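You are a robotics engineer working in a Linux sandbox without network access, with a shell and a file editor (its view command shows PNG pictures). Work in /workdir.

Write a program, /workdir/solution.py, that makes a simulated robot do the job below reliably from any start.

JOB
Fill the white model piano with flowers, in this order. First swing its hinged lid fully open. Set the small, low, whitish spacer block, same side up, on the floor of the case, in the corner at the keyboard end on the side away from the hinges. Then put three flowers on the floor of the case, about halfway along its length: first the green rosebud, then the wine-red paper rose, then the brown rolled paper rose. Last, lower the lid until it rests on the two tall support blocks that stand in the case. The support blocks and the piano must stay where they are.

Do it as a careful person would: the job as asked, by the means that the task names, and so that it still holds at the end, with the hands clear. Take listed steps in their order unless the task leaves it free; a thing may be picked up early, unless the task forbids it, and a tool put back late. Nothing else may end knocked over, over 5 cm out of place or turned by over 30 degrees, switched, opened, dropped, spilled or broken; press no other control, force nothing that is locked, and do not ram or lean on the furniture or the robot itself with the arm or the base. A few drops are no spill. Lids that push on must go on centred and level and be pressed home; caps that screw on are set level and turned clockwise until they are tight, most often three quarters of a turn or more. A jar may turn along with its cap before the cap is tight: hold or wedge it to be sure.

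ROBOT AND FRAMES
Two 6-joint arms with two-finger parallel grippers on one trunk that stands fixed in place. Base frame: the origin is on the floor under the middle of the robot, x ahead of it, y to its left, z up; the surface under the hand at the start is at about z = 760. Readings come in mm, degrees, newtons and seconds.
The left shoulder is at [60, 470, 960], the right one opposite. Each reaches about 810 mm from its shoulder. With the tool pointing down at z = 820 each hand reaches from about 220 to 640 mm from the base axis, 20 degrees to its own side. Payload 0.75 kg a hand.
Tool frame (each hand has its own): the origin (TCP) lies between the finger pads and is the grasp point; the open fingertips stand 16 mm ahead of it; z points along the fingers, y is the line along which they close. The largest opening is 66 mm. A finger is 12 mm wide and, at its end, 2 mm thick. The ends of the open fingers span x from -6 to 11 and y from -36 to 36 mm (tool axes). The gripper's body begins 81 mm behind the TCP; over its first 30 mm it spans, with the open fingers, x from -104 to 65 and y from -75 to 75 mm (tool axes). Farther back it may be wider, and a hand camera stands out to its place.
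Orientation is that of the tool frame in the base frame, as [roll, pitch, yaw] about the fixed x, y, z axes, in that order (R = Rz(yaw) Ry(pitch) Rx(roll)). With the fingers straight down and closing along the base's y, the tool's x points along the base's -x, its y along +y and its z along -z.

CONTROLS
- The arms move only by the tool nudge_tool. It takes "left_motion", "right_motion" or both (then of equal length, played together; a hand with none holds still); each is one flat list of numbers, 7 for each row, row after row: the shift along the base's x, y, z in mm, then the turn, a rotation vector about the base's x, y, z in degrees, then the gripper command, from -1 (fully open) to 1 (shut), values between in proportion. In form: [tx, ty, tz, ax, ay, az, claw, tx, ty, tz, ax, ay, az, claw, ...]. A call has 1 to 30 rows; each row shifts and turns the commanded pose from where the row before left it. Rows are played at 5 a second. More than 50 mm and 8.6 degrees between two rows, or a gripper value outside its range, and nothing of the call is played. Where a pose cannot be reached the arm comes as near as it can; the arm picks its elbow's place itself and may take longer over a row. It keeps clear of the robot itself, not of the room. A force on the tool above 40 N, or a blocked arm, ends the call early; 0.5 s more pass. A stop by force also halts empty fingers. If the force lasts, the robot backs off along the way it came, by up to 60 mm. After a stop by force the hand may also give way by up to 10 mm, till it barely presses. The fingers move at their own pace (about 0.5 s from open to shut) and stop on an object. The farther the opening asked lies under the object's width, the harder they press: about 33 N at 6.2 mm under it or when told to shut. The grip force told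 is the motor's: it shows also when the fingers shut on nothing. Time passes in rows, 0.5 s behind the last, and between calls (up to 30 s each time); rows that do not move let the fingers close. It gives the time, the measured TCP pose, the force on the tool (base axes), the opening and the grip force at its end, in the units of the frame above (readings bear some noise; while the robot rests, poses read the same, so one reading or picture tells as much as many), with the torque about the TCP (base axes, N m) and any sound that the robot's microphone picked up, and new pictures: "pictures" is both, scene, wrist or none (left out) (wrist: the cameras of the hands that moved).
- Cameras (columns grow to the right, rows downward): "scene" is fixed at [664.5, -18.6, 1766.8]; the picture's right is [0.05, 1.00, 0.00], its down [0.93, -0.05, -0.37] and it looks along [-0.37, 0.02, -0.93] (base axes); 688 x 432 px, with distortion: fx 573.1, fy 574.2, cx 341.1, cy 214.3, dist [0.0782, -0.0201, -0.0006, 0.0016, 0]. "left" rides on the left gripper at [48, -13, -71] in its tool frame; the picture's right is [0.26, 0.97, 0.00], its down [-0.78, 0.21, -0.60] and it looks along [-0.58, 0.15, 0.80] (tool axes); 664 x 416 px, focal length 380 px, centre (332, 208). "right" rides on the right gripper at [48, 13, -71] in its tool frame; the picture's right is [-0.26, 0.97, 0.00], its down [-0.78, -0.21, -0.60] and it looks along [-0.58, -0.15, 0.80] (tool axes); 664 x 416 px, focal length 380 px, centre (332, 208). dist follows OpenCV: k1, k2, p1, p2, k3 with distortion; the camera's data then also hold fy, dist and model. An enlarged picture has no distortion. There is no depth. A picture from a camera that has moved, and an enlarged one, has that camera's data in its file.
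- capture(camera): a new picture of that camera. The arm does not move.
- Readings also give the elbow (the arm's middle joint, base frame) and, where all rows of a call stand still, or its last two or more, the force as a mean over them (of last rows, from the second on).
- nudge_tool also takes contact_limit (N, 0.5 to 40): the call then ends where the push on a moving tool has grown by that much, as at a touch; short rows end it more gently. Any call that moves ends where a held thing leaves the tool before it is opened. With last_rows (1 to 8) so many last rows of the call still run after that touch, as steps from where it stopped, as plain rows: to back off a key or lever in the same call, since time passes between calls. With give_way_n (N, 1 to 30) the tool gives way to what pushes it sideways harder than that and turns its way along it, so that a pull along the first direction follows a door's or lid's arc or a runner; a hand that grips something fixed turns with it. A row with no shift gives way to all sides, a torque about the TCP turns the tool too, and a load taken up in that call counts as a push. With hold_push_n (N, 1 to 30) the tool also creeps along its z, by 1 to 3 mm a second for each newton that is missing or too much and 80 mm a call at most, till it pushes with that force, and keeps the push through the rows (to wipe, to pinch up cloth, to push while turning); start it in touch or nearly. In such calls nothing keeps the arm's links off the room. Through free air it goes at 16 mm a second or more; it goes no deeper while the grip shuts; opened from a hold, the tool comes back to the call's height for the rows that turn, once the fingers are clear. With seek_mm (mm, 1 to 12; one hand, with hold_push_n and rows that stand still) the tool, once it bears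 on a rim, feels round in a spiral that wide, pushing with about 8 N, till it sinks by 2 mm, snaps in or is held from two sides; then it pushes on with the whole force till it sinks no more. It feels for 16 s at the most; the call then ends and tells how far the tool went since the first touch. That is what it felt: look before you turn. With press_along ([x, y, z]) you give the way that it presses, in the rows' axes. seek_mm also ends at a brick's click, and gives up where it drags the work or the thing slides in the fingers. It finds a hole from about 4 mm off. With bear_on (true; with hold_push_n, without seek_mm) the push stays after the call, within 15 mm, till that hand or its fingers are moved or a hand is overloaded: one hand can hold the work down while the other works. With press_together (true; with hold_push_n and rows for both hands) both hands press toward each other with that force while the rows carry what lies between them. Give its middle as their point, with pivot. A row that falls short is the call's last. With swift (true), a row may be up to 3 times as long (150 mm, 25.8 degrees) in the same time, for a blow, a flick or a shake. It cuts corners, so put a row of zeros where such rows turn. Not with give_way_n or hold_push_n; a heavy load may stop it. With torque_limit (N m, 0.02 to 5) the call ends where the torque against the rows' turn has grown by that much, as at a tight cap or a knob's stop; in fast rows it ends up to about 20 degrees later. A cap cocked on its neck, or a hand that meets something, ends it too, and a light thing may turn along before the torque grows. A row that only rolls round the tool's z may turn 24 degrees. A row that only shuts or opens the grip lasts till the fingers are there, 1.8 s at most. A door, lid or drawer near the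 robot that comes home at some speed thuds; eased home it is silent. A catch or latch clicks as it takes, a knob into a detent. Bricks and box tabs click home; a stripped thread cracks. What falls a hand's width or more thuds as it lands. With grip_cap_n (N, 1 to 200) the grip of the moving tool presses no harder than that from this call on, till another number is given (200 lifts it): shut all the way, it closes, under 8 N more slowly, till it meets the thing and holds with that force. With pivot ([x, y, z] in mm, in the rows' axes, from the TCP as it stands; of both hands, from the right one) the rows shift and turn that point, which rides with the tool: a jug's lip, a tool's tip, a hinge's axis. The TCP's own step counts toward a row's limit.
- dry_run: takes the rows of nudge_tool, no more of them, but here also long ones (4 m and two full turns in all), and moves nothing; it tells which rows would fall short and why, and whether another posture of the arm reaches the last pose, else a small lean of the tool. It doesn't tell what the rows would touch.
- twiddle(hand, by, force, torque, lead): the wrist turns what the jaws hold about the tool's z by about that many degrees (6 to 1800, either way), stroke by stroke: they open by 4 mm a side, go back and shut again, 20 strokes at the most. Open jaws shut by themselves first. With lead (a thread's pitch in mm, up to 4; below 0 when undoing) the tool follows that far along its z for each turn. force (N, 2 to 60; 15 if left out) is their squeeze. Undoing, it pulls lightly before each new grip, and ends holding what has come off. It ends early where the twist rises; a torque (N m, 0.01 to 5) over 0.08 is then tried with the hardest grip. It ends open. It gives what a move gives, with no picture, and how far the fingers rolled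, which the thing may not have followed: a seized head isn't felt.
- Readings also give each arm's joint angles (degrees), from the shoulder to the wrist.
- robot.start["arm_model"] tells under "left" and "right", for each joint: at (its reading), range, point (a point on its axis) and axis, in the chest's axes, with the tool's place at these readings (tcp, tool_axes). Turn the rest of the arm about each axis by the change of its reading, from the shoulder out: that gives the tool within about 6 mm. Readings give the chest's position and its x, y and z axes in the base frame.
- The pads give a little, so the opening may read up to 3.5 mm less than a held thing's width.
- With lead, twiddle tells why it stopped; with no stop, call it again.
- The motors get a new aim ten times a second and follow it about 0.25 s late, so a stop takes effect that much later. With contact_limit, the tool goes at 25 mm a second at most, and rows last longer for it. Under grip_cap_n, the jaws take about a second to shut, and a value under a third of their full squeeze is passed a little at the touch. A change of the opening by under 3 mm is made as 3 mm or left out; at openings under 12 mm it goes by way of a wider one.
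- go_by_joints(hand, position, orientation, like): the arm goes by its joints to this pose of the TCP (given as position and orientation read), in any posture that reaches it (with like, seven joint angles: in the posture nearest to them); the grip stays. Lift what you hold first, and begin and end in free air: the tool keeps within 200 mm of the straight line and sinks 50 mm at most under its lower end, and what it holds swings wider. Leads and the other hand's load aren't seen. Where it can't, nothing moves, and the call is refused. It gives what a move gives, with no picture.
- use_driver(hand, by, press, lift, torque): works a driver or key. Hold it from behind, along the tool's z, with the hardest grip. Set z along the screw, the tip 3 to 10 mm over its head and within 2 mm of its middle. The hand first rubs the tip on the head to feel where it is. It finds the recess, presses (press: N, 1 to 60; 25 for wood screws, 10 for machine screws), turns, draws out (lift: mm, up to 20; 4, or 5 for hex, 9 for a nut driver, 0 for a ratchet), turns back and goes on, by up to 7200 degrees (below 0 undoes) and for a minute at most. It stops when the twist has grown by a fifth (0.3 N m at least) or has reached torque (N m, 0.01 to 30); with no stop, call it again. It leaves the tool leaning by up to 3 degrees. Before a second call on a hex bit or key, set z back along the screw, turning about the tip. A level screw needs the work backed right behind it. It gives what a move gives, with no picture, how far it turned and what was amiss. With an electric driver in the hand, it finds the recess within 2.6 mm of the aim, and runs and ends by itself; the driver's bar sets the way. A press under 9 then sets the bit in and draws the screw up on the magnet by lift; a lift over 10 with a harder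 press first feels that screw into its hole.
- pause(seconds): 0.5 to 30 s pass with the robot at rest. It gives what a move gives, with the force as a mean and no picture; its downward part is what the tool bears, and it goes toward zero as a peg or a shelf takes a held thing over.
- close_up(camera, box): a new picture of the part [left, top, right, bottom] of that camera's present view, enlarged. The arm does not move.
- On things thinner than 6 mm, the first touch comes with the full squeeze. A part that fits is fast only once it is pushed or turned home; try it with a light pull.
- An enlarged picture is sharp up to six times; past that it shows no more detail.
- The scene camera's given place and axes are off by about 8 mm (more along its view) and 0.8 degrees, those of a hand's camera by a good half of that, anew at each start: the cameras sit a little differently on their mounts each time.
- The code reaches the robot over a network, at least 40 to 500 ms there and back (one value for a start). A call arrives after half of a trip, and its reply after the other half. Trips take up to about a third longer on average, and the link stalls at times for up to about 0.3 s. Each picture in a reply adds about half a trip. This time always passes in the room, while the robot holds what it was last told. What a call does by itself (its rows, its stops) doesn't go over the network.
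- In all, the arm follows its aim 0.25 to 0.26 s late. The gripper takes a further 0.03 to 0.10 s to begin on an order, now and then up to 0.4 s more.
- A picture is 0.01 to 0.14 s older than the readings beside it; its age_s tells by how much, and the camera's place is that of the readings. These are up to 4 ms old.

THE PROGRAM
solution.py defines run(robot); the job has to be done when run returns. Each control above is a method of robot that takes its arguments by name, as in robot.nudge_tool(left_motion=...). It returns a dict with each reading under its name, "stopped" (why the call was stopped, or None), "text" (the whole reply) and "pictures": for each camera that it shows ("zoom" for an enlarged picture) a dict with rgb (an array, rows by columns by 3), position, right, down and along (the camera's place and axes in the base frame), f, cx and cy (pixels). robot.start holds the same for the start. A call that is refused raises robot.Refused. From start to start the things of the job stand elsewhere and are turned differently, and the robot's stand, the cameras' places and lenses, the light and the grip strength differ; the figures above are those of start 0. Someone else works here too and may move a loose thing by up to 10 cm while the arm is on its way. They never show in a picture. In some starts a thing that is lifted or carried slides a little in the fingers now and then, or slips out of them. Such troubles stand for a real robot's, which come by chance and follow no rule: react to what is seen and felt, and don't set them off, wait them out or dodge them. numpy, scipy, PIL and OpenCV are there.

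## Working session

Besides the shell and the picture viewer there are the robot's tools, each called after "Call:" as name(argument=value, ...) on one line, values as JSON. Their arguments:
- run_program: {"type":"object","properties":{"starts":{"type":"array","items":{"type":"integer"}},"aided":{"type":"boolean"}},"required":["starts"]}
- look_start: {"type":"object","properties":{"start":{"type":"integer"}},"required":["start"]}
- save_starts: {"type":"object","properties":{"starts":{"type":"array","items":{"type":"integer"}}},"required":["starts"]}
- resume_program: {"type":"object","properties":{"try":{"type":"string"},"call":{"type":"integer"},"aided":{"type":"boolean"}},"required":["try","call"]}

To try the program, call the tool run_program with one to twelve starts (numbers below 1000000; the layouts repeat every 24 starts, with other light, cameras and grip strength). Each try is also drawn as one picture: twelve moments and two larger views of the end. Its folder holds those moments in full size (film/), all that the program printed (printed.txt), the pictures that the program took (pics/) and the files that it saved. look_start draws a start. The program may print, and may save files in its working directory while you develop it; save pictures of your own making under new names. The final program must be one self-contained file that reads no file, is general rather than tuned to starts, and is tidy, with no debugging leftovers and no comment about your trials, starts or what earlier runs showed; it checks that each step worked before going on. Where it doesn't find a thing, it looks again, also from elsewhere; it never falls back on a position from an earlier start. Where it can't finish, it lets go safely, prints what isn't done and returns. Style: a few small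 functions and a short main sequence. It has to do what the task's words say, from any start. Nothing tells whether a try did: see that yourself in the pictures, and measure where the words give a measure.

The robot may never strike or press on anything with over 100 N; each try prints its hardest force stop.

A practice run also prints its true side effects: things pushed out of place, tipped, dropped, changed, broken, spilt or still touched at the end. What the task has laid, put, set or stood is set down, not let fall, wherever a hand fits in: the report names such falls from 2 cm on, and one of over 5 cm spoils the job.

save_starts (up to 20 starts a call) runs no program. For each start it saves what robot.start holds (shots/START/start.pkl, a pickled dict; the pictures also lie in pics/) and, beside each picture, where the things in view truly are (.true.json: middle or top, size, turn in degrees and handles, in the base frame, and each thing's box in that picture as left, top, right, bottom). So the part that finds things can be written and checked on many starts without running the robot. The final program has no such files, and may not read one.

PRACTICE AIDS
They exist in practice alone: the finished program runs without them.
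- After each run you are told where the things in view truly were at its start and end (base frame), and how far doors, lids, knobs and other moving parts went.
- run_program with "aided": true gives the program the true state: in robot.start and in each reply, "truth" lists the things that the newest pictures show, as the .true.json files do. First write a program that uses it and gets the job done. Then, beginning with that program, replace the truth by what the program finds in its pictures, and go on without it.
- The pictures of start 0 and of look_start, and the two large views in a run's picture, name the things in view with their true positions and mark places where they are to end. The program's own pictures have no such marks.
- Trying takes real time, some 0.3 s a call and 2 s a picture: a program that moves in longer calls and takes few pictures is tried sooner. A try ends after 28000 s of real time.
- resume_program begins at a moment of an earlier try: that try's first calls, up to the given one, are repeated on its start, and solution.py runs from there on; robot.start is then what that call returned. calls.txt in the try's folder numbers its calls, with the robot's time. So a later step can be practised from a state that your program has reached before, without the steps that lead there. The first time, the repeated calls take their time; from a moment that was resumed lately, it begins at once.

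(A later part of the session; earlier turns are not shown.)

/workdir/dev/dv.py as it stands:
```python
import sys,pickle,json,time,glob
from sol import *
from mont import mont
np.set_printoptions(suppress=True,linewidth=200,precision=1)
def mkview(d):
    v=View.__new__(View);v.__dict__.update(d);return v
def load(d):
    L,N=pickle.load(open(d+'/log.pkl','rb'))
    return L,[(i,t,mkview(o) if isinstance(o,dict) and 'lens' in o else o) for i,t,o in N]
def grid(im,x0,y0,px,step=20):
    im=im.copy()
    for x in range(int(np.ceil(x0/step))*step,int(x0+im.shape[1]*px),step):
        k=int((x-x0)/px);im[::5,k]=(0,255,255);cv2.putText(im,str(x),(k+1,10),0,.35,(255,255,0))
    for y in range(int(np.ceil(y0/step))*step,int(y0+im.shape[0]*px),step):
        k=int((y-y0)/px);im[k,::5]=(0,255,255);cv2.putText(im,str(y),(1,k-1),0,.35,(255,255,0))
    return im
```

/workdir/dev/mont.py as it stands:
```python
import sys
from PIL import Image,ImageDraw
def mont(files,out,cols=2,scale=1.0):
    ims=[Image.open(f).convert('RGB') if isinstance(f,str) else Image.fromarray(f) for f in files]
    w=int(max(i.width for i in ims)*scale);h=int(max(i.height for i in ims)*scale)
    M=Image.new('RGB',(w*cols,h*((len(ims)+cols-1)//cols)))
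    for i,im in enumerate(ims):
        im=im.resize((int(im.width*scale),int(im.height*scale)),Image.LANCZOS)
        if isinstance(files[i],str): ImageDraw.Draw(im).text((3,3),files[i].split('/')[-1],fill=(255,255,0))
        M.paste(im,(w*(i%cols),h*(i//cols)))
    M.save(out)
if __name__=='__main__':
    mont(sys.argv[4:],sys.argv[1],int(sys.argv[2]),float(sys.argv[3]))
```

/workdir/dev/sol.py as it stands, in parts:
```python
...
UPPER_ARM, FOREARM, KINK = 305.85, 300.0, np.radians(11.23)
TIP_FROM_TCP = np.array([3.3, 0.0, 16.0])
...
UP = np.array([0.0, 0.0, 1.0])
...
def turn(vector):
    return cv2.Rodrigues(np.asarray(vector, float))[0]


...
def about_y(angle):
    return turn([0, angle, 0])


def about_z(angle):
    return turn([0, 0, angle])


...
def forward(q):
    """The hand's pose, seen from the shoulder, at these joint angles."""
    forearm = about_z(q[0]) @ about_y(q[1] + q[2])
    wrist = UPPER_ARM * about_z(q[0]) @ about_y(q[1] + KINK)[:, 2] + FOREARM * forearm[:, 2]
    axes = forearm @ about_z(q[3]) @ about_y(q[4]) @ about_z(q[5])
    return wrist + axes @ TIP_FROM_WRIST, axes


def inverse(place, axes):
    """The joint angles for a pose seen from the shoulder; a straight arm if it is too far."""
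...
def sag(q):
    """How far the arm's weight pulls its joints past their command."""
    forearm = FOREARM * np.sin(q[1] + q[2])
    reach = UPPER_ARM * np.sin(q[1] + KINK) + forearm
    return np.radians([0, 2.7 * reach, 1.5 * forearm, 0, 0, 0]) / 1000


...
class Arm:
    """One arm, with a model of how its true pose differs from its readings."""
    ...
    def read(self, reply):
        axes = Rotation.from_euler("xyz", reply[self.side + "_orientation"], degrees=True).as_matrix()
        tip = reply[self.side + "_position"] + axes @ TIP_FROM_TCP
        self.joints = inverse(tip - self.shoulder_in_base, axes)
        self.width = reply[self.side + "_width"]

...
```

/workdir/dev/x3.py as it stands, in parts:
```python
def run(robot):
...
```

Call:
run_program(starts=[6,11], aided=true)

```text
start 6: the program ran to its end; ended at 158 s after 72 calls; force stops 0; side effects: none; picture: runs/012_start6/film.png
truly, at the start (base frame, mm): piano lid middle [499.0, -68.0, 873.0], turned to 11.9 degrees (shut 12.0, open 96.0); low spacer block middle [451.0, -213.0, 768.0], turned -98.0 degrees; piano case front corner top [415.0, -68.0, 835.0], turned -135.0 degrees; green rosebud middle [308.0, -98.0, 773.0], turned 13.0 degrees; piano case top [513.0, -57.0, 835.0], turned -135.0 degrees; wine-red paper rose middle [393.0, -181.0, 774.0], turned -1.0 degrees; rolled paper rose middle [410.0, 82.0, 768.0], turned 98.0 degrees; tall support block middle [445.0, -38.0, 853.0], turned -135.0 degrees; model piano middle [488.0, -78.0, 808.0], turned -135.0 degrees; tall support block middle [530.0, -124.0, 853.0], turned -135.0 degrees
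truly, at the end (base frame, mm): piano lid middle [499.0, -68.0, 873.0], turned to 11.9 degrees (shut 12.0, open 96.0); low spacer block middle [451.0, -213.0, 768.0], turned -98.0 degrees; piano case front corner top [415.0, -68.0, 835.0], turned -135.0 degrees; green rosebud middle [308.0, -98.0, 773.0], turned 13.0 degrees; piano case top [513.0, -57.0, 835.0], turned -135.0 degrees; wine-red paper rose middle [369.0, -177.0, 774.0], turned -1.0 degrees; rolled paper rose middle [410.0, 82.0, 768.0], turned 98.0 degrees; model piano middle [488.0, -78.0, 808.0], turned -135.0 degrees; tall support block middle [445.0, -38.0, 853.0], turned -135.0 degrees; sanding block middle [530.0, -361.0, 775.0], turned -45.0 degrees; art brush middle [721.0, -368.0, 765.0], turned -45.0 degrees
truly, parts that move: piano lid turns from 12 (shut) to 96 (open) degrees: 11.9 at the start, 11.9 to 11.9 on the way, 11.9 at the end

start 11: the program ran to its end; ended at 128 s after 59 calls; force stops 0; side effects: none; picture: runs/012_start11/film.png
truly, at the start (base frame, mm): piano lid middle [499.0, -68.0, 873.0], turned to 11.9 degrees (shut 12.0, open 96.0); low spacer block middle [450.0, -194.0, 768.0], turned -173.0 degrees; piano case front corner top [415.0, -68.0, 835.0], turned -135.0 degrees; green rosebud middle [302.0, -59.0, 773.0], turned 165.0 degrees; piano case top [513.0, -57.0, 835.0], turned -135.0 degrees; wine-red paper rose middle [366.0, -166.0, 774.0], turned -114.0 degrees; rolled paper rose middle [516.0, 143.0, 768.0], turned -20.0 degrees; tall support block middle [530.0, -124.0, 853.0], turned -135.0 degrees; model piano middle [488.0, -78.0, 808.0], turned -135.0 degrees
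truly, at the end (base frame, mm): piano lid middle [499.0, -68.0, 873.0], turned to 11.9 degrees (shut 12.0, open 96.0); low spacer block middle [450.0, -194.0, 768.0], turned -173.0 degrees; green rosebud middle [302.0, -59.0, 773.0], turned 165.0 degrees; piano case top [513.0, -57.0, 835.0], turned -135.0 degrees; wine-red paper rose middle [358.0, -170.0, 774.0], turned -144.0 degrees; rolled paper rose middle [516.0, 143.0, 768.0], turned -20.0 degrees; model piano middle [488.0, -78.0, 808.0], turned -135.0 degrees; sanding block middle [530.0, -361.0, 775.0], turned -45.0 degrees; wooden craft stick middle [682.0, -109.0, 761.0], turned -49.0 degrees; large wooden heart middle [741.0, -261.0, 761.0], turned -130.0 degrees; art brush middle [682.0, -407.0, 765.0], turned -45.0 degrees; art brush middle [702.0, -387.0, 765.0], turned -45.0 degrees; sponge middle [647.0, -484.0, 776.0]; art brush middle [721.0, -368.0, 765.0], turned -45.0 degrees
truly, parts that move: piano lid turns from 12 (shut) to 96 (open) degrees: 11.9 at the start, 11.9 to 11.9 on the way, 11.9 at the end
```

```bash
cd /workdir; for d in runs/012*; do grep -v '  move\|  look' $d/out.txt | tail -n +5 | sed 's/truth wine-red paper rose//; s/  */ /g' | cut -c1-200; done
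```

```text
[16] mount right True [ 47.1 10.3 -88.5]
[17] skip 0
[17] skip 30
[17] skip 60
[17] skip 90
[17] skip 120
[17] skip 150
[24] TW 180 -25 width 22.2 20.4
[24] [151.3 -24. 29. ] [29.0, 39.0, 28.0] yaw 18.0 tilt 2 [774.0, 803.0]
[28] [149.2 -23.3 14. ] [29.0, 39.0, 28.0] yaw 18.0 tilt 0 [760.0, 788.0]
[35] TW 210 25 width 23.2 20.6
[35] [150.6 -21.9 28. ] [29.0, 39.0, 28.0] yaw 17.0 tilt 1 [774.0, 802.0]
[39] [149.2 -23.3 14. ] [29.0, 39.0, 28.0] yaw 18.0 tilt 0 [760.0, 788.0]
[39] skip 240
[39] skip 270
[45] TW 300 -25 width 25.2 21.8
[45] [150.6 -24.7 30. ] [29.0, 39.0, 28.0] yaw -5.0 tilt 2 [776.0, 805.0]
[49] [152.7 -24. 14. ] [29.0, 39.0, 28.0] yaw -7.0 tilt 0 [760.0, 788.0]
[55] TW 330 -25 width 21.6 21.2
[55] [154.1 -25.5 30. ] [29.0, 39.0, 28.0] yaw -7.0 tilt 0 [776.0, 804.0]
[59] [157. -26.9 14. ] [29.0, 39.0, 28.0] yaw -9.0 tilt 0 [760.0, 788.0]
[59] real 130 cpu 21
[16] mount right True [ 48.3 18.6 -89.8]
[17] skip 0
[17] skip 30
[17] skip 60
[24] TW 90 25 width 32.0 29.7
[24] [140.7 4.9 31. ] [29.0, 39.0, 28.0] yaw 134.0 tilt 0 [777.0, 805.0]
[28] [153.4 -7.8 55. ] [29.0, 39.0, 28.0] yaw 134.0 tilt 1 [801.0, 829.0]
[37] TW 120 25 width 0.0 0.0
[37] [154.1 -7.1 14. ] [29.0, 39.0, 28.0] yaw 134.0 tilt 0 [760.0, 788.0]
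[41] [154.1 -7.1 14. ] [29.0, 39.0, 28.0] yaw 134.0 tilt 0 [760.0, 788.0]
[41] skip 150
[47] TW 180 -25 width 20.1 19.8
[47] [154.1 -8.5 30. ] [29.0, 39.0, 28.0] yaw 129.0 tilt 0 [776.0, 804.0]
[51] [153.4 -9.2 14. ] [29.0, 39.0, 28.0] yaw 129.0 tilt 0 [760.0, 788.0]
[58] TW 210 25 width 21.8 21.4
[58] [152. -9.2 30. ] [29.0, 39.0, 28.0] yaw 129.0 tilt 0 [776.0, 804.0]
[62] [155.6 -9.9 14. ] [29.0, 39.0, 28.0] yaw 129.0 tilt 0 [760.0, 788.0]
[68] TW 240 25 width 24.4 24.4
[68] [152.7 -12.7 27. ] [29.0, 39.0, 28.0] yaw 133.0 tilt 0 [774.0, 801.0]
[72] [154.1 -14.1 14. ] [29.0, 39.0, 28.0] yaw 134.0 tilt 0 [760.0, 788.0]
[72] skip 270
[72] skip 300
[72] skip 330
[72] real 157 cpu 24
```

```bash
cd /workdir
grep '  move' runs/011_start3/out.txt | sed 's/ q \[.*\] F/ F/; s/ F \[.*\] w / w /; s/  */ /g; s/move //' | awk -F'[][]' '$2>=17 && $2<=34 || $2>=53 && $2<=91 || $2>=114 && $2<=132' | cut -c1-130
```

```text
[18] left 6 to [-175. -99.9 39.5] err [ 0.9 -0.1 0.3] w 43.9 slack [0.15, 1.06, 0.35]
[20] left 2 to [-169.3 -88.6 26.8] err [ 1.4 -1.4 -1.2] w 43.9 slack [0.1, 1.06, 0.44]
[21] left 5 to [-160.6 -71.6 7.7] err [-0.4 1.3 1.5] w 43.9 slack [0.1, 1.06, 0.44]
[22] left 1 to [-160.6 -71.6 7.7] err [ 0.2 0.5 -1.1] w 43.9 slack [0.1, 1.06, 0.36]
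[24] left 3 to [-160.6 -71.6 27.7] err [ 0. 0.9 -0.9] w 22.1 slack [0.1, 1.12, 0.36]
[26] left 17 to [ 89.9 -140.1 51.5] err [-0.3 -0.4 -0.9] w 22.1 slack [0.1, 1.12, 0.36]
[28] left 2 to [ 89.9 -140.1 36.5] err [-0.3 0.2 -0.9] w 22.1 slack [0.1, 1.08, 0.36]
[29] left 5 to [ 89.9 -140.1 11.5] err [0.6 0.5 0.8] w 22.1 slack [0.1, 1.08, 0.36]
[30] left 2 to [ 89.9 -140.1 6.5] err [ 1.9 -0.4 0.3] w 22.1 slack [0.1, 1.08, 0.36]
[33] left 7 to [ 89.9 -140.1 51.5] err [ 2.6 -0.2 0.3] w 29.9 slack [0.1, 1.09, 0.36]
[53] right 12 to [131.5 75. 49.3] err [-0.8 -0.2 -2.2] w 42.8 slack [0.09, 0.97, 0.37]
[55] right 2 to [131.5 75. 31.3] err [-1.4 -0.6 -0.1] w 42.8 slack [0.09, 0.97, 0.48]
[56] right 5 to [131.5 75. 4.3] err [ 0.2 -1. -0.8] w 42.8 slack [0.09, 0.97, 0.48]
[58] right 3 to [131.5 75. 24.3] err [ 0.2 0.6 -1. ] w 22.8 slack [0.09, 0.98, 0.54]
[60] right 12 to [ 40. -55.5 123.6] err [-0.8 0.2 4.6] w 22.8 slack [0.09, 0.98, 0.54]
[62] right 2 to [ 40. -55.5 108.6] err [ 1.2 0.9 -1.9] w 22.8 slack [0.09, 0.98, 0.37]
[63] right 4 to [ 40. -55.5 83.6] err [-1.6 1. -1.4] w 22.8 slack [0.09, 0.98, 0.37]
[64] right 2 to [ 40. -55.5 78.6] err [-0.8 1.2 2.9] w 22.8 slack [0.09, 0.83, 0.37]
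[65] right 1 to [ 40. -55.5 78.6] err [-0.1 1.2 3. ] w 22.8 slack [0.09, 0.83, 0.41]
[66] right 1 to [ 40. -55.5 78.6] err [-0.4 1. 3. ] w 22.8 slack [0.09, 0.83, 0.41]
[67] right 1 to [ 40. -55.5 78.6] err [-1. 1.5 3.1] w 22.8 slack [0.09, 0.83, 0.41]
[70] right 6 to [ 40. -55.5 123.6] err [ 2. 1.3 -4.2] w 30.9 slack [0.09, 0.83, 0.41]
[72] right 15 to [344.5 168. 338.4] err [0.5 1.5 4. ] w 30.9 slack [0.09, 0.83, 0.48]
[75] right 15 to [ 152.3 -122.8 48.9] err [-1.7 0.1 -2.1] w 45.9 slack [0.09, 0.76, 0.48]
[77] right 2 to [ 149. -129.7 32.6] err [-1.8 0.1 0.7] w 45.9 slack [0.12, 0.76, 0.48]
[78] right 5 to [ 144. -139.9 8.2] err [-1.4 0.7 2.6] w 45.9 slack [0.12, 0.76, 0.48]
[79] right 1 to [ 144. -139.9 8.2] err [-0.1 -0.6 0.3] w 45.9 slack [0.12, 0.76, 0.48]
[81] right 3 to [ 144. -139.9 28.2] err [ 1.9 -0. -4.4] w 20.7 slack [0.12, 0.94, 0.48]
[83] right 13 to [-41. -21.1 128.1] err [0.5 1.3 2.3] w 20.7 slack [0.12, 0.99, 0.48]
[85] right 2 to [-41. -21.1 113.1] err [ 0.8 -1.5 -1.3] w 20.7 slack [0.12, 0.99, 0.56]
[86] right 4 to [-41. -21.1 88.1] err [-0.7 -0.4 0.7] w 20.7 slack [0.12, 0.99, 0.56]
[87] right 2 to [-41. -21.1 83.1] err [ 0.1 0.4 -0.3] w 20.7 slack [0.12, 0.99, 0.56]
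[90] right 7 to [-41. -21.1 128.1] err [-1.3 -0.2 -0.7] w 28.9 slack [0.12, 1.05, 0.53]
[114] right 19 to [ 103.6 -152.1 48.1] err [-0.5 -0. -4. ] w 43.9 slack [0.3, 1.01, 0.67]
[116] right 2 to [ 99.3 -147.6 31.2] err [-1.7 1.9 1. ] w 43.9 slack [0.3, 1.01, 0.67]
[117] right 5 to [ 92.9 -141. 5.8] err [-3.4 -1. 2.2] w 43.9 slack [0.3, 1.01, 0.67]
[118] right 1 to [ 92.9 -141. 5.8] err [ 0.7 -0.3 -0.3] w 43.9 slack [0.3, 1.01, 0.67]
[120] right 2 to [ 92.9 -141. 25.8] err [-3.3 -1.1 3. ] w 23.1 slack [0.3, 1.03, 0.41]
[122] right 17 to [ -4.6 -8. 126.3] err [ 1.3 -2.3 0.7] w 23.1 slack [0.3, 1.03, 0.41]
[124] right 2 to [ -4.6 -8. 111.3] err [ 2.3 1.1 -1. ] w 23.1 slack [0.3, 1.14, 0.17]
[125] right 1 to [ -4.6 -8. 111.3] err [ 1.3 -1.5 -2.1] w 23.1 slack [0.3, 1.14, 0.27]
[126] right 1 to [ -4.6 -8. 111.3] err [ 0.4 0.2 -0.4] w 23.1 slack [0.3, 1.14, 0.27]
[127] right 5 to [-4.6 -8. 86.3] err [-0.5 -1.1 1.3] w 23.1 slack [0.3, 1.14, 0.35]
[128] right 3 to [-4.6 -8. 81.3] err [-1. -0.5 -0. ] w 23.1 slack [0.3, 1.14, 0.35]
[131] right 7 to [ -4.6 -8. 126.3] err [-0.3 -0.5 -1.1] w 31.3 slack [0.3, 1.2, 0.31]
```

```bash
cd /workdir/dev && cat > c1.py <<'E'
from dv import *
from types import SimpleNamespace as NS
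import matplotlib;matplotlib.use('Agg')
E
python3 -c "import matplotlib" 2>&1 | tail -1
cat > c1.py <<'E'
from dv import *
from types import SimpleNamespace as NS
def data(run,side):
    L,N=load(run);a=Arm(NS(start=L[0][2]),side)
    p,R=forward(a.joints-sag(a.joints));tcp=p-R@TIP_FROM_TCP;D=[];q0=a.joints
    for i,(n,k,r) in enumerate(L):
        if n!='nudge_tool' or side+'_motion' not in k: continue
        rows=np.reshape(k[side+'_motion'],(-1,7));C=[]
        for row in rows:
            tcp=tcp+row[:3];R=turn(np.radians(row[3:6]))@R;C.append(inverse(tcp+R@TIP_FROM_TCP,R))
        a.read(r)
        D.append((i,np.abs(rows[:,:6]).max()>0,np.array(C),q0,a.joints,r['time']));q0=a.joints
    return D
if __name__=='__main__':
  D=data('../runs/011_start3','right')
  np.set_printoptions(precision=2)
  for i,mv,C,q0,q,t in D:
    if mv and 50<i<132:
        h=C[-2];print(i,len(C),'dq',np.degrees(q-q0)[:3].round(1),'last',np.degrees(C[-5]-C[max(-6,-len(C))])[:3].round(1),'lag',np.degrees(h+sag(q)-q))
E
python3 c1.py | sed 's/  */ /g'
```

```text
ModuleNotFoundError: No module named 'matplotlib'
53 16 dq [26.6 43. -1.7] last [ 0. 5.5 -4.8] lag [-0.14 0.35 0.36 0.18 -0.89 -0.12]
55 6 dq [0. 1.4 1.3] last [0. 0.6 0.8] lag [-0.12 0.18 1.43 0.04 -1. -0.11]
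56 9 dq [-0.1 2.8 1.1] last [0. 0.6 0.2] lag [-0.07 0.18 1.27 -0.14 -0.81 0.03]
58 7 dq [-0.1 -2.2 -0.5] last [ 0. -0.7 -0.3] lag [ 0.04 -1.77 0.05 0.12 -0.02 -0.13]
60 16 dq [ 16. 8.8 -37.9] last [ 0. 5.8 -7.5] lag [-0.06 0.6 0.31 0.3 -0.17 -0.09]
62 6 dq [0. 0.5 3.3] last [0.1 0.3 1.3] lag [-0.01 0.73 0.79 0.46 -0.46 -0.2 ]
63 8 dq [-0. 1.9 1.3] last [0. 0.4 0.4] lag [-0.03 0.19 1.53 0.31 -0.72 -0.19]
64 6 dq [ 0. -0.7 1.4] last [ 0.1 -0.1 0.6] lag [-0.02 -1.33 1.29 0.38 -0.47 -0.24]
65 5 dq [ 0. 0. -0.1] last [0. 0. 0.] lag [-0. 0.7 0.47 0.37 -0.1 -0.34]
66 5 dq [-0. 0.1 -0.1] last [0. 0. 0.] lag [ 0.01 0.64 0.45 0.27 -0.4 -0.31]
67 5 dq [-0.1 0. -0.1] last [0. 0. 0.] lag [ 0.07 0.6 0.85 0.26 -0.43 -0.29]
70 10 dq [ 0. -1.5 -4.4] last [ 0. -0.2 -0.9] lag [-0.01 -1.65 0.16 0.31 -0.17 -0.23]
72 19 dq [-42.4 -53.9 36.3] last [-3.5 -2.9 1.2] lag [-0.14 -0.78 0.2 0.29 0.44 -0.07]
75 19 dq [41.2 33.9 20.3] last [0. 3.6 1.5] lag [ 0.33 0.09 0.92 -0.14 -0.58 0.34]
77 6 dq [ 1. 2.1 -0.4] last [ 0.5 1. -0.2] lag [ 0.49 -0.01 0.3 -0.44 -0.65 0.55]
78 9 dq [ 1.6 3.6 -0.9] last [ 0.3 0.8 -0.2] lag [ 0.49 0.35 0.03 -0.1 -0.55 0.56]
79 5 dq [-0. 0.4 -0. ] last [0. 0. 0.] lag [ 0.38 0.34 0.57 -0.39 -0.32 1.07]
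81 7 dq [-0. -2.3 -0. ] last [ 0. -0.9 -0.2] lag [ 0.39 -1.72 -0.01 -0.85 -0.18 1.42]
83 17 dq [ -9.5 15.7 -52.5] last [ 0.2 5.6 -7.5] lag [ 0.38 0.68 -0.22 -0.37 0.16 0.65]
85 6 dq [0. 1.3 1.3] last [-0. 0.5 0.7] lag [ 0.24 0.45 0.98 -0.36 -0.58 0.38]
86 8 dq [0. 1.2 2.5] last [-0. 0.3 0.5] lag [ 0.25 0.52 0.9 -0.55 -0.3 0.29]
87 6 dq [-0. 0.5 0.1] last [-0. 0.2 0.1] lag [ 0.27 0.44 0.94 -0.31 -0.41 0.19]
90 11 dq [ 0. -2.5 -3.9] last [-0. -0.3 -0.7] lag [ 0.26 -1.61 -0.3 -0.62 0.59 0.72]
92 21 dq [-33.6 -54.3 34.2] last [-2. -3.1 1.9] lag [-0.39 -0.84 0.3 0.22 0.25 -0.44]
95 24 dq [31.3 31.1 27.5] last [0. 4. 1.5] lag [-0.05 0.57 0.5 0.39 0.25 -0.38]
97 6 dq [ 0.8 2.6 -0.9] last [ 0.6 1.2 -0.3] lag [ 0.3 0.41 -0.33 0.34 0.09 0.26]
98 9 dq [ 2.2 4.4 -1.6] last [ 0.4 0.9 -0.4] lag [ 0.12 0.44 -0.32 0.89 0.39 -0.62]
100 7 dq [-0.3 -3. -0. ] last [-0. -1. -0.2] lag [ 0.04 -1.37 -0.46 0.09 0.88 0.33]
102 16 dq [ -7.2 22.9 -65.3] last [ 0.5 6.5 -8.3] lag [ 0.13 0.95 -0.73 0.37 0.61 0.08]
104 6 dq [-0.1 1.1 1.2] last [-0. 0.5 0.8] lag [-0.14 0.69 0.66 0.63 -0.26 -0.18]
105 9 dq [0. 1.2 2.5] last [0. 0.3 0.5] lag [-0.09 0.66 0.87 0.82 -0.07 -0.24]
106 7 dq [-0. 0.1 0.8] last [0. 0.1 0.2] lag [-0.05 0.91 0.55 0.69 -0.01 -0.46]
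109 11 dq [-0.1 -1.7 -5. ] last [ 0. -0.2 -0.8] lag [ 0.05 -1.48 -0.65 0.2 0.67 0.49]
111 19 dq [-26.5 -57.9 39.8] last [-1.8 -3.8 2.7] lag [-0.37 -1.21 0.67 0.36 0.46 0.01]
114 23 dq [61.1 43.4 0.9] last [0. 2.9 1.7] lag [ 0.31 0.38 1. -0.48 -0.36 0.44]
116 6 dq [-0.8 1.8 -0.4] last [-0.2 0.9 -0.2] lag [ 0.16 0.33 0.33 -0.88 -0.54 0.8 ]
117 9 dq [-0.6 3.5 -0.8] last [-0.1 0.7 -0.2] lag [ 0.08 0.28 0.3 -0.56 -0.53 0.51]
118 5 dq [-0. -0. 0.5] last [0. 0. 0.] lag [ 0.16 -0.99 1.1 -0.27 -0.27 0.25]
120 6 dq [-0. -2.2 -1. ] last [-0. -1.1 -0.3] lag [ 0.29 -1.75 0.4 -0.24 -0.35 0.12]
122 21 dq [-22.4 -0.1 -20.5] last [0. 0.8 2.3] lag [-0.12 0.56 0.88 0.46 -0.41 -0.45]
124 6 dq [-0.3 0.9 1.6] last [-0.1 0.6 0.4] lag [-0.08 0.51 0.7 0.58 -0.36 -0.32]
125 5 dq [ 0.2 0.3 -0.4] last [0. 0. 0.] lag [ 0.14 0.48 0.06 0.62 -0.22 -0.42]
126 5 dq [-0.2 0. -0.4] last [0. 0. 0.] lag [-0.2 -0.97 0.11 0.41 -0.42 -0.45]
127 9 dq [0.1 1.6 1.8] last [0. 0.3 0.4] lag [ 0.07 0.47 0.98 0.35 -0.59 -0.41]
128 7 dq [-0. 0.6 0.2] last [-0. 0.1 0.2] lag [ 0.03 0.28 1.32 0.38 -0.72 -0.33]
131 11 dq [-0. -3. -3.4] last [-0. -0.4 -0.6] lag [-0. -2.11 0.62 0.61 -0.37 -0.26]
```

```bash
cd /workdir/dev && cat > c2.py <<'E'
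from dv import *
from types import SimpleNamespace as NS
np.set_printoptions(precision=2)
def data(run,side):
    L,N=load(run);a=Arm(NS(start=L[0][2]),side);first=q0=a.joints
    t=np.zeros(3);R=np.eye(3);D=[]
    for i,(n,k,r) in enumerate(L):
        if n!='nudge_tool' or side+'_motion' not in k: continue
        rows=np.reshape(k[side+'_motion'],(-1,7));C=[(t,R)]
        for row in rows:
            t=t+row[:3];R=turn(np.radians(row[3:6]))@R;C.append((t,R))
        a.read(r)
        if len(rows)>4 and np.abs(rows[:,:6]).max()>0: D.append((C[-2],C[-1],q0,a.joints))
        q0=a.joints
    return first,D
def feats(q):
    fa=about_z(q[0])@about_y(q[1]+q[2]);R=forward(q)[1]
    ax=[np.zeros(3),fa[:,1],fa[:,1],fa[:,2],(fa@about_z(q[3]))[:,1],R[:,2]]
    return np.array([np.cross(R[:,2],-UP)@a for a in ax]),np.array([np.cross(R[:,0],-UP)@a for a in ax])
def fit(run,side,free0=True):
    first,D=data(run,side)
    def cmd(c,x):
        p,R=forward(first+np.radians(x[:6]));R1=c[1]@R
        return inverse(p-R@TIP_FROM_TCP+c[0]+R1@TIP_FROM_TCP,R1)
    x0=np.r_[np.degrees(-sag(first)),.15,1.1,.55,.3,.4,.3,.8,.8,.45,0,0,0,0,0,0]
    W=[]
    for h,e,q0,q in D:
        w=cmd(h,x0)-cmd(e,x0);W.append(np.sign(w)*((q-q0)*np.sign(w)>.008)*(np.abs(w)>.5*np.radians([.1,1,.3,.05,.08,.05])))
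    def res(x):
        out=[]
        for (h,e,q0,q),w in zip(D,W):
            fz,fx=feats(q);s=np.sin(q[1]+q[2])
            g=np.array([0,x[12]*np.sin(q[1]+KINK)+x[13]*s,x[14]*s,0,0,0])+(fz+x[19]*fx)*np.r_[0,x[15:19],x[20]]
            out.append((np.degrees(cmd(h,x)-q)+g-x[6:12]*w)*np.abs(w))
        return np.array(out)
    f=least_squares(lambda x:np.r_[res(x).ravel(),(x-x0)*.08],x0,loss='soft_l1',f_scale=.2)
    r=res(f.x);print(run[-12:],side,len(D),'first',np.degrees(first).round(),'\n init',f.x[:6],'slack',f.x[6:12],'sag',f.x[12:15],'hand',f.x[15:],'rms',np.sqrt((r**2).sum(0)/np.abs(W).sum(0)))
if __name__=='__main__':
    for r,s in(('011_start3','right'),('011_start3','left'),('012_start6','right'),('012_start11','right')): fit('../runs/'+r,s)
E
python3 c2.py | sed 's/  */ /g'
```

```text
s/011_start3 right 64 first [ 49. 1. 79. -0. 101. 49.] 
 init [-0.14 -0.55 -0.43 -0.05 -0.01 -0.15] slack [0.11 1.05 0.46 0.14 0.23 0.21] sag [1.42 0.27 0.4 ] hand [ 0.24 0.22 0.38 0.34 -0.23 2.11] rms [0.13 0.16 0.2 0.18 0.17 0.2 ]
s/011_start3 left 14 first [-62. 30. 37. 0. 114. -61.] 
 init [ 0.12 -0.78 -0.47 -0.02 0.01 0.12] slack [0.08 1.08 0.46 0.03 0.23 0.17] sag [1.37 0.36 0.22] hand [-0.44 0.99 0.63 1.09 -0.12 -0.08] rms [0.05 0.12 0.13 0.36 0.18 0.29]
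s/012_start6 right 32 first [ 60. 10. 61. -0. 110. 60.] 
 init [ 0.1 -0.81 -0.45 -0.06 0.25 0.19] slack [0.16 1.03 0.4 0.16 0.15 0.2 ] sag [1.4 0.7 0.17] hand [ 0.04 0.15 0.03 -0.07 -1.17 1.24] rms [0.15 0.11 0.18 0.22 0.15 0.29]
/012_start11 right 24 first [ 50. 5. 67. -0. 109. 49.] 
 init [ 0. -1.01 -0.24 0.16 0.12 0.06] slack [0.12 1.01 0.31 0.06 0.17 0.1 ] sag [1.42 0.84 0.28] hand [-0.03 -0.4 0.15 0.86 0.43 0.22] rms [0.05 0.14 0.18 0.27 0.15 0.25]
```

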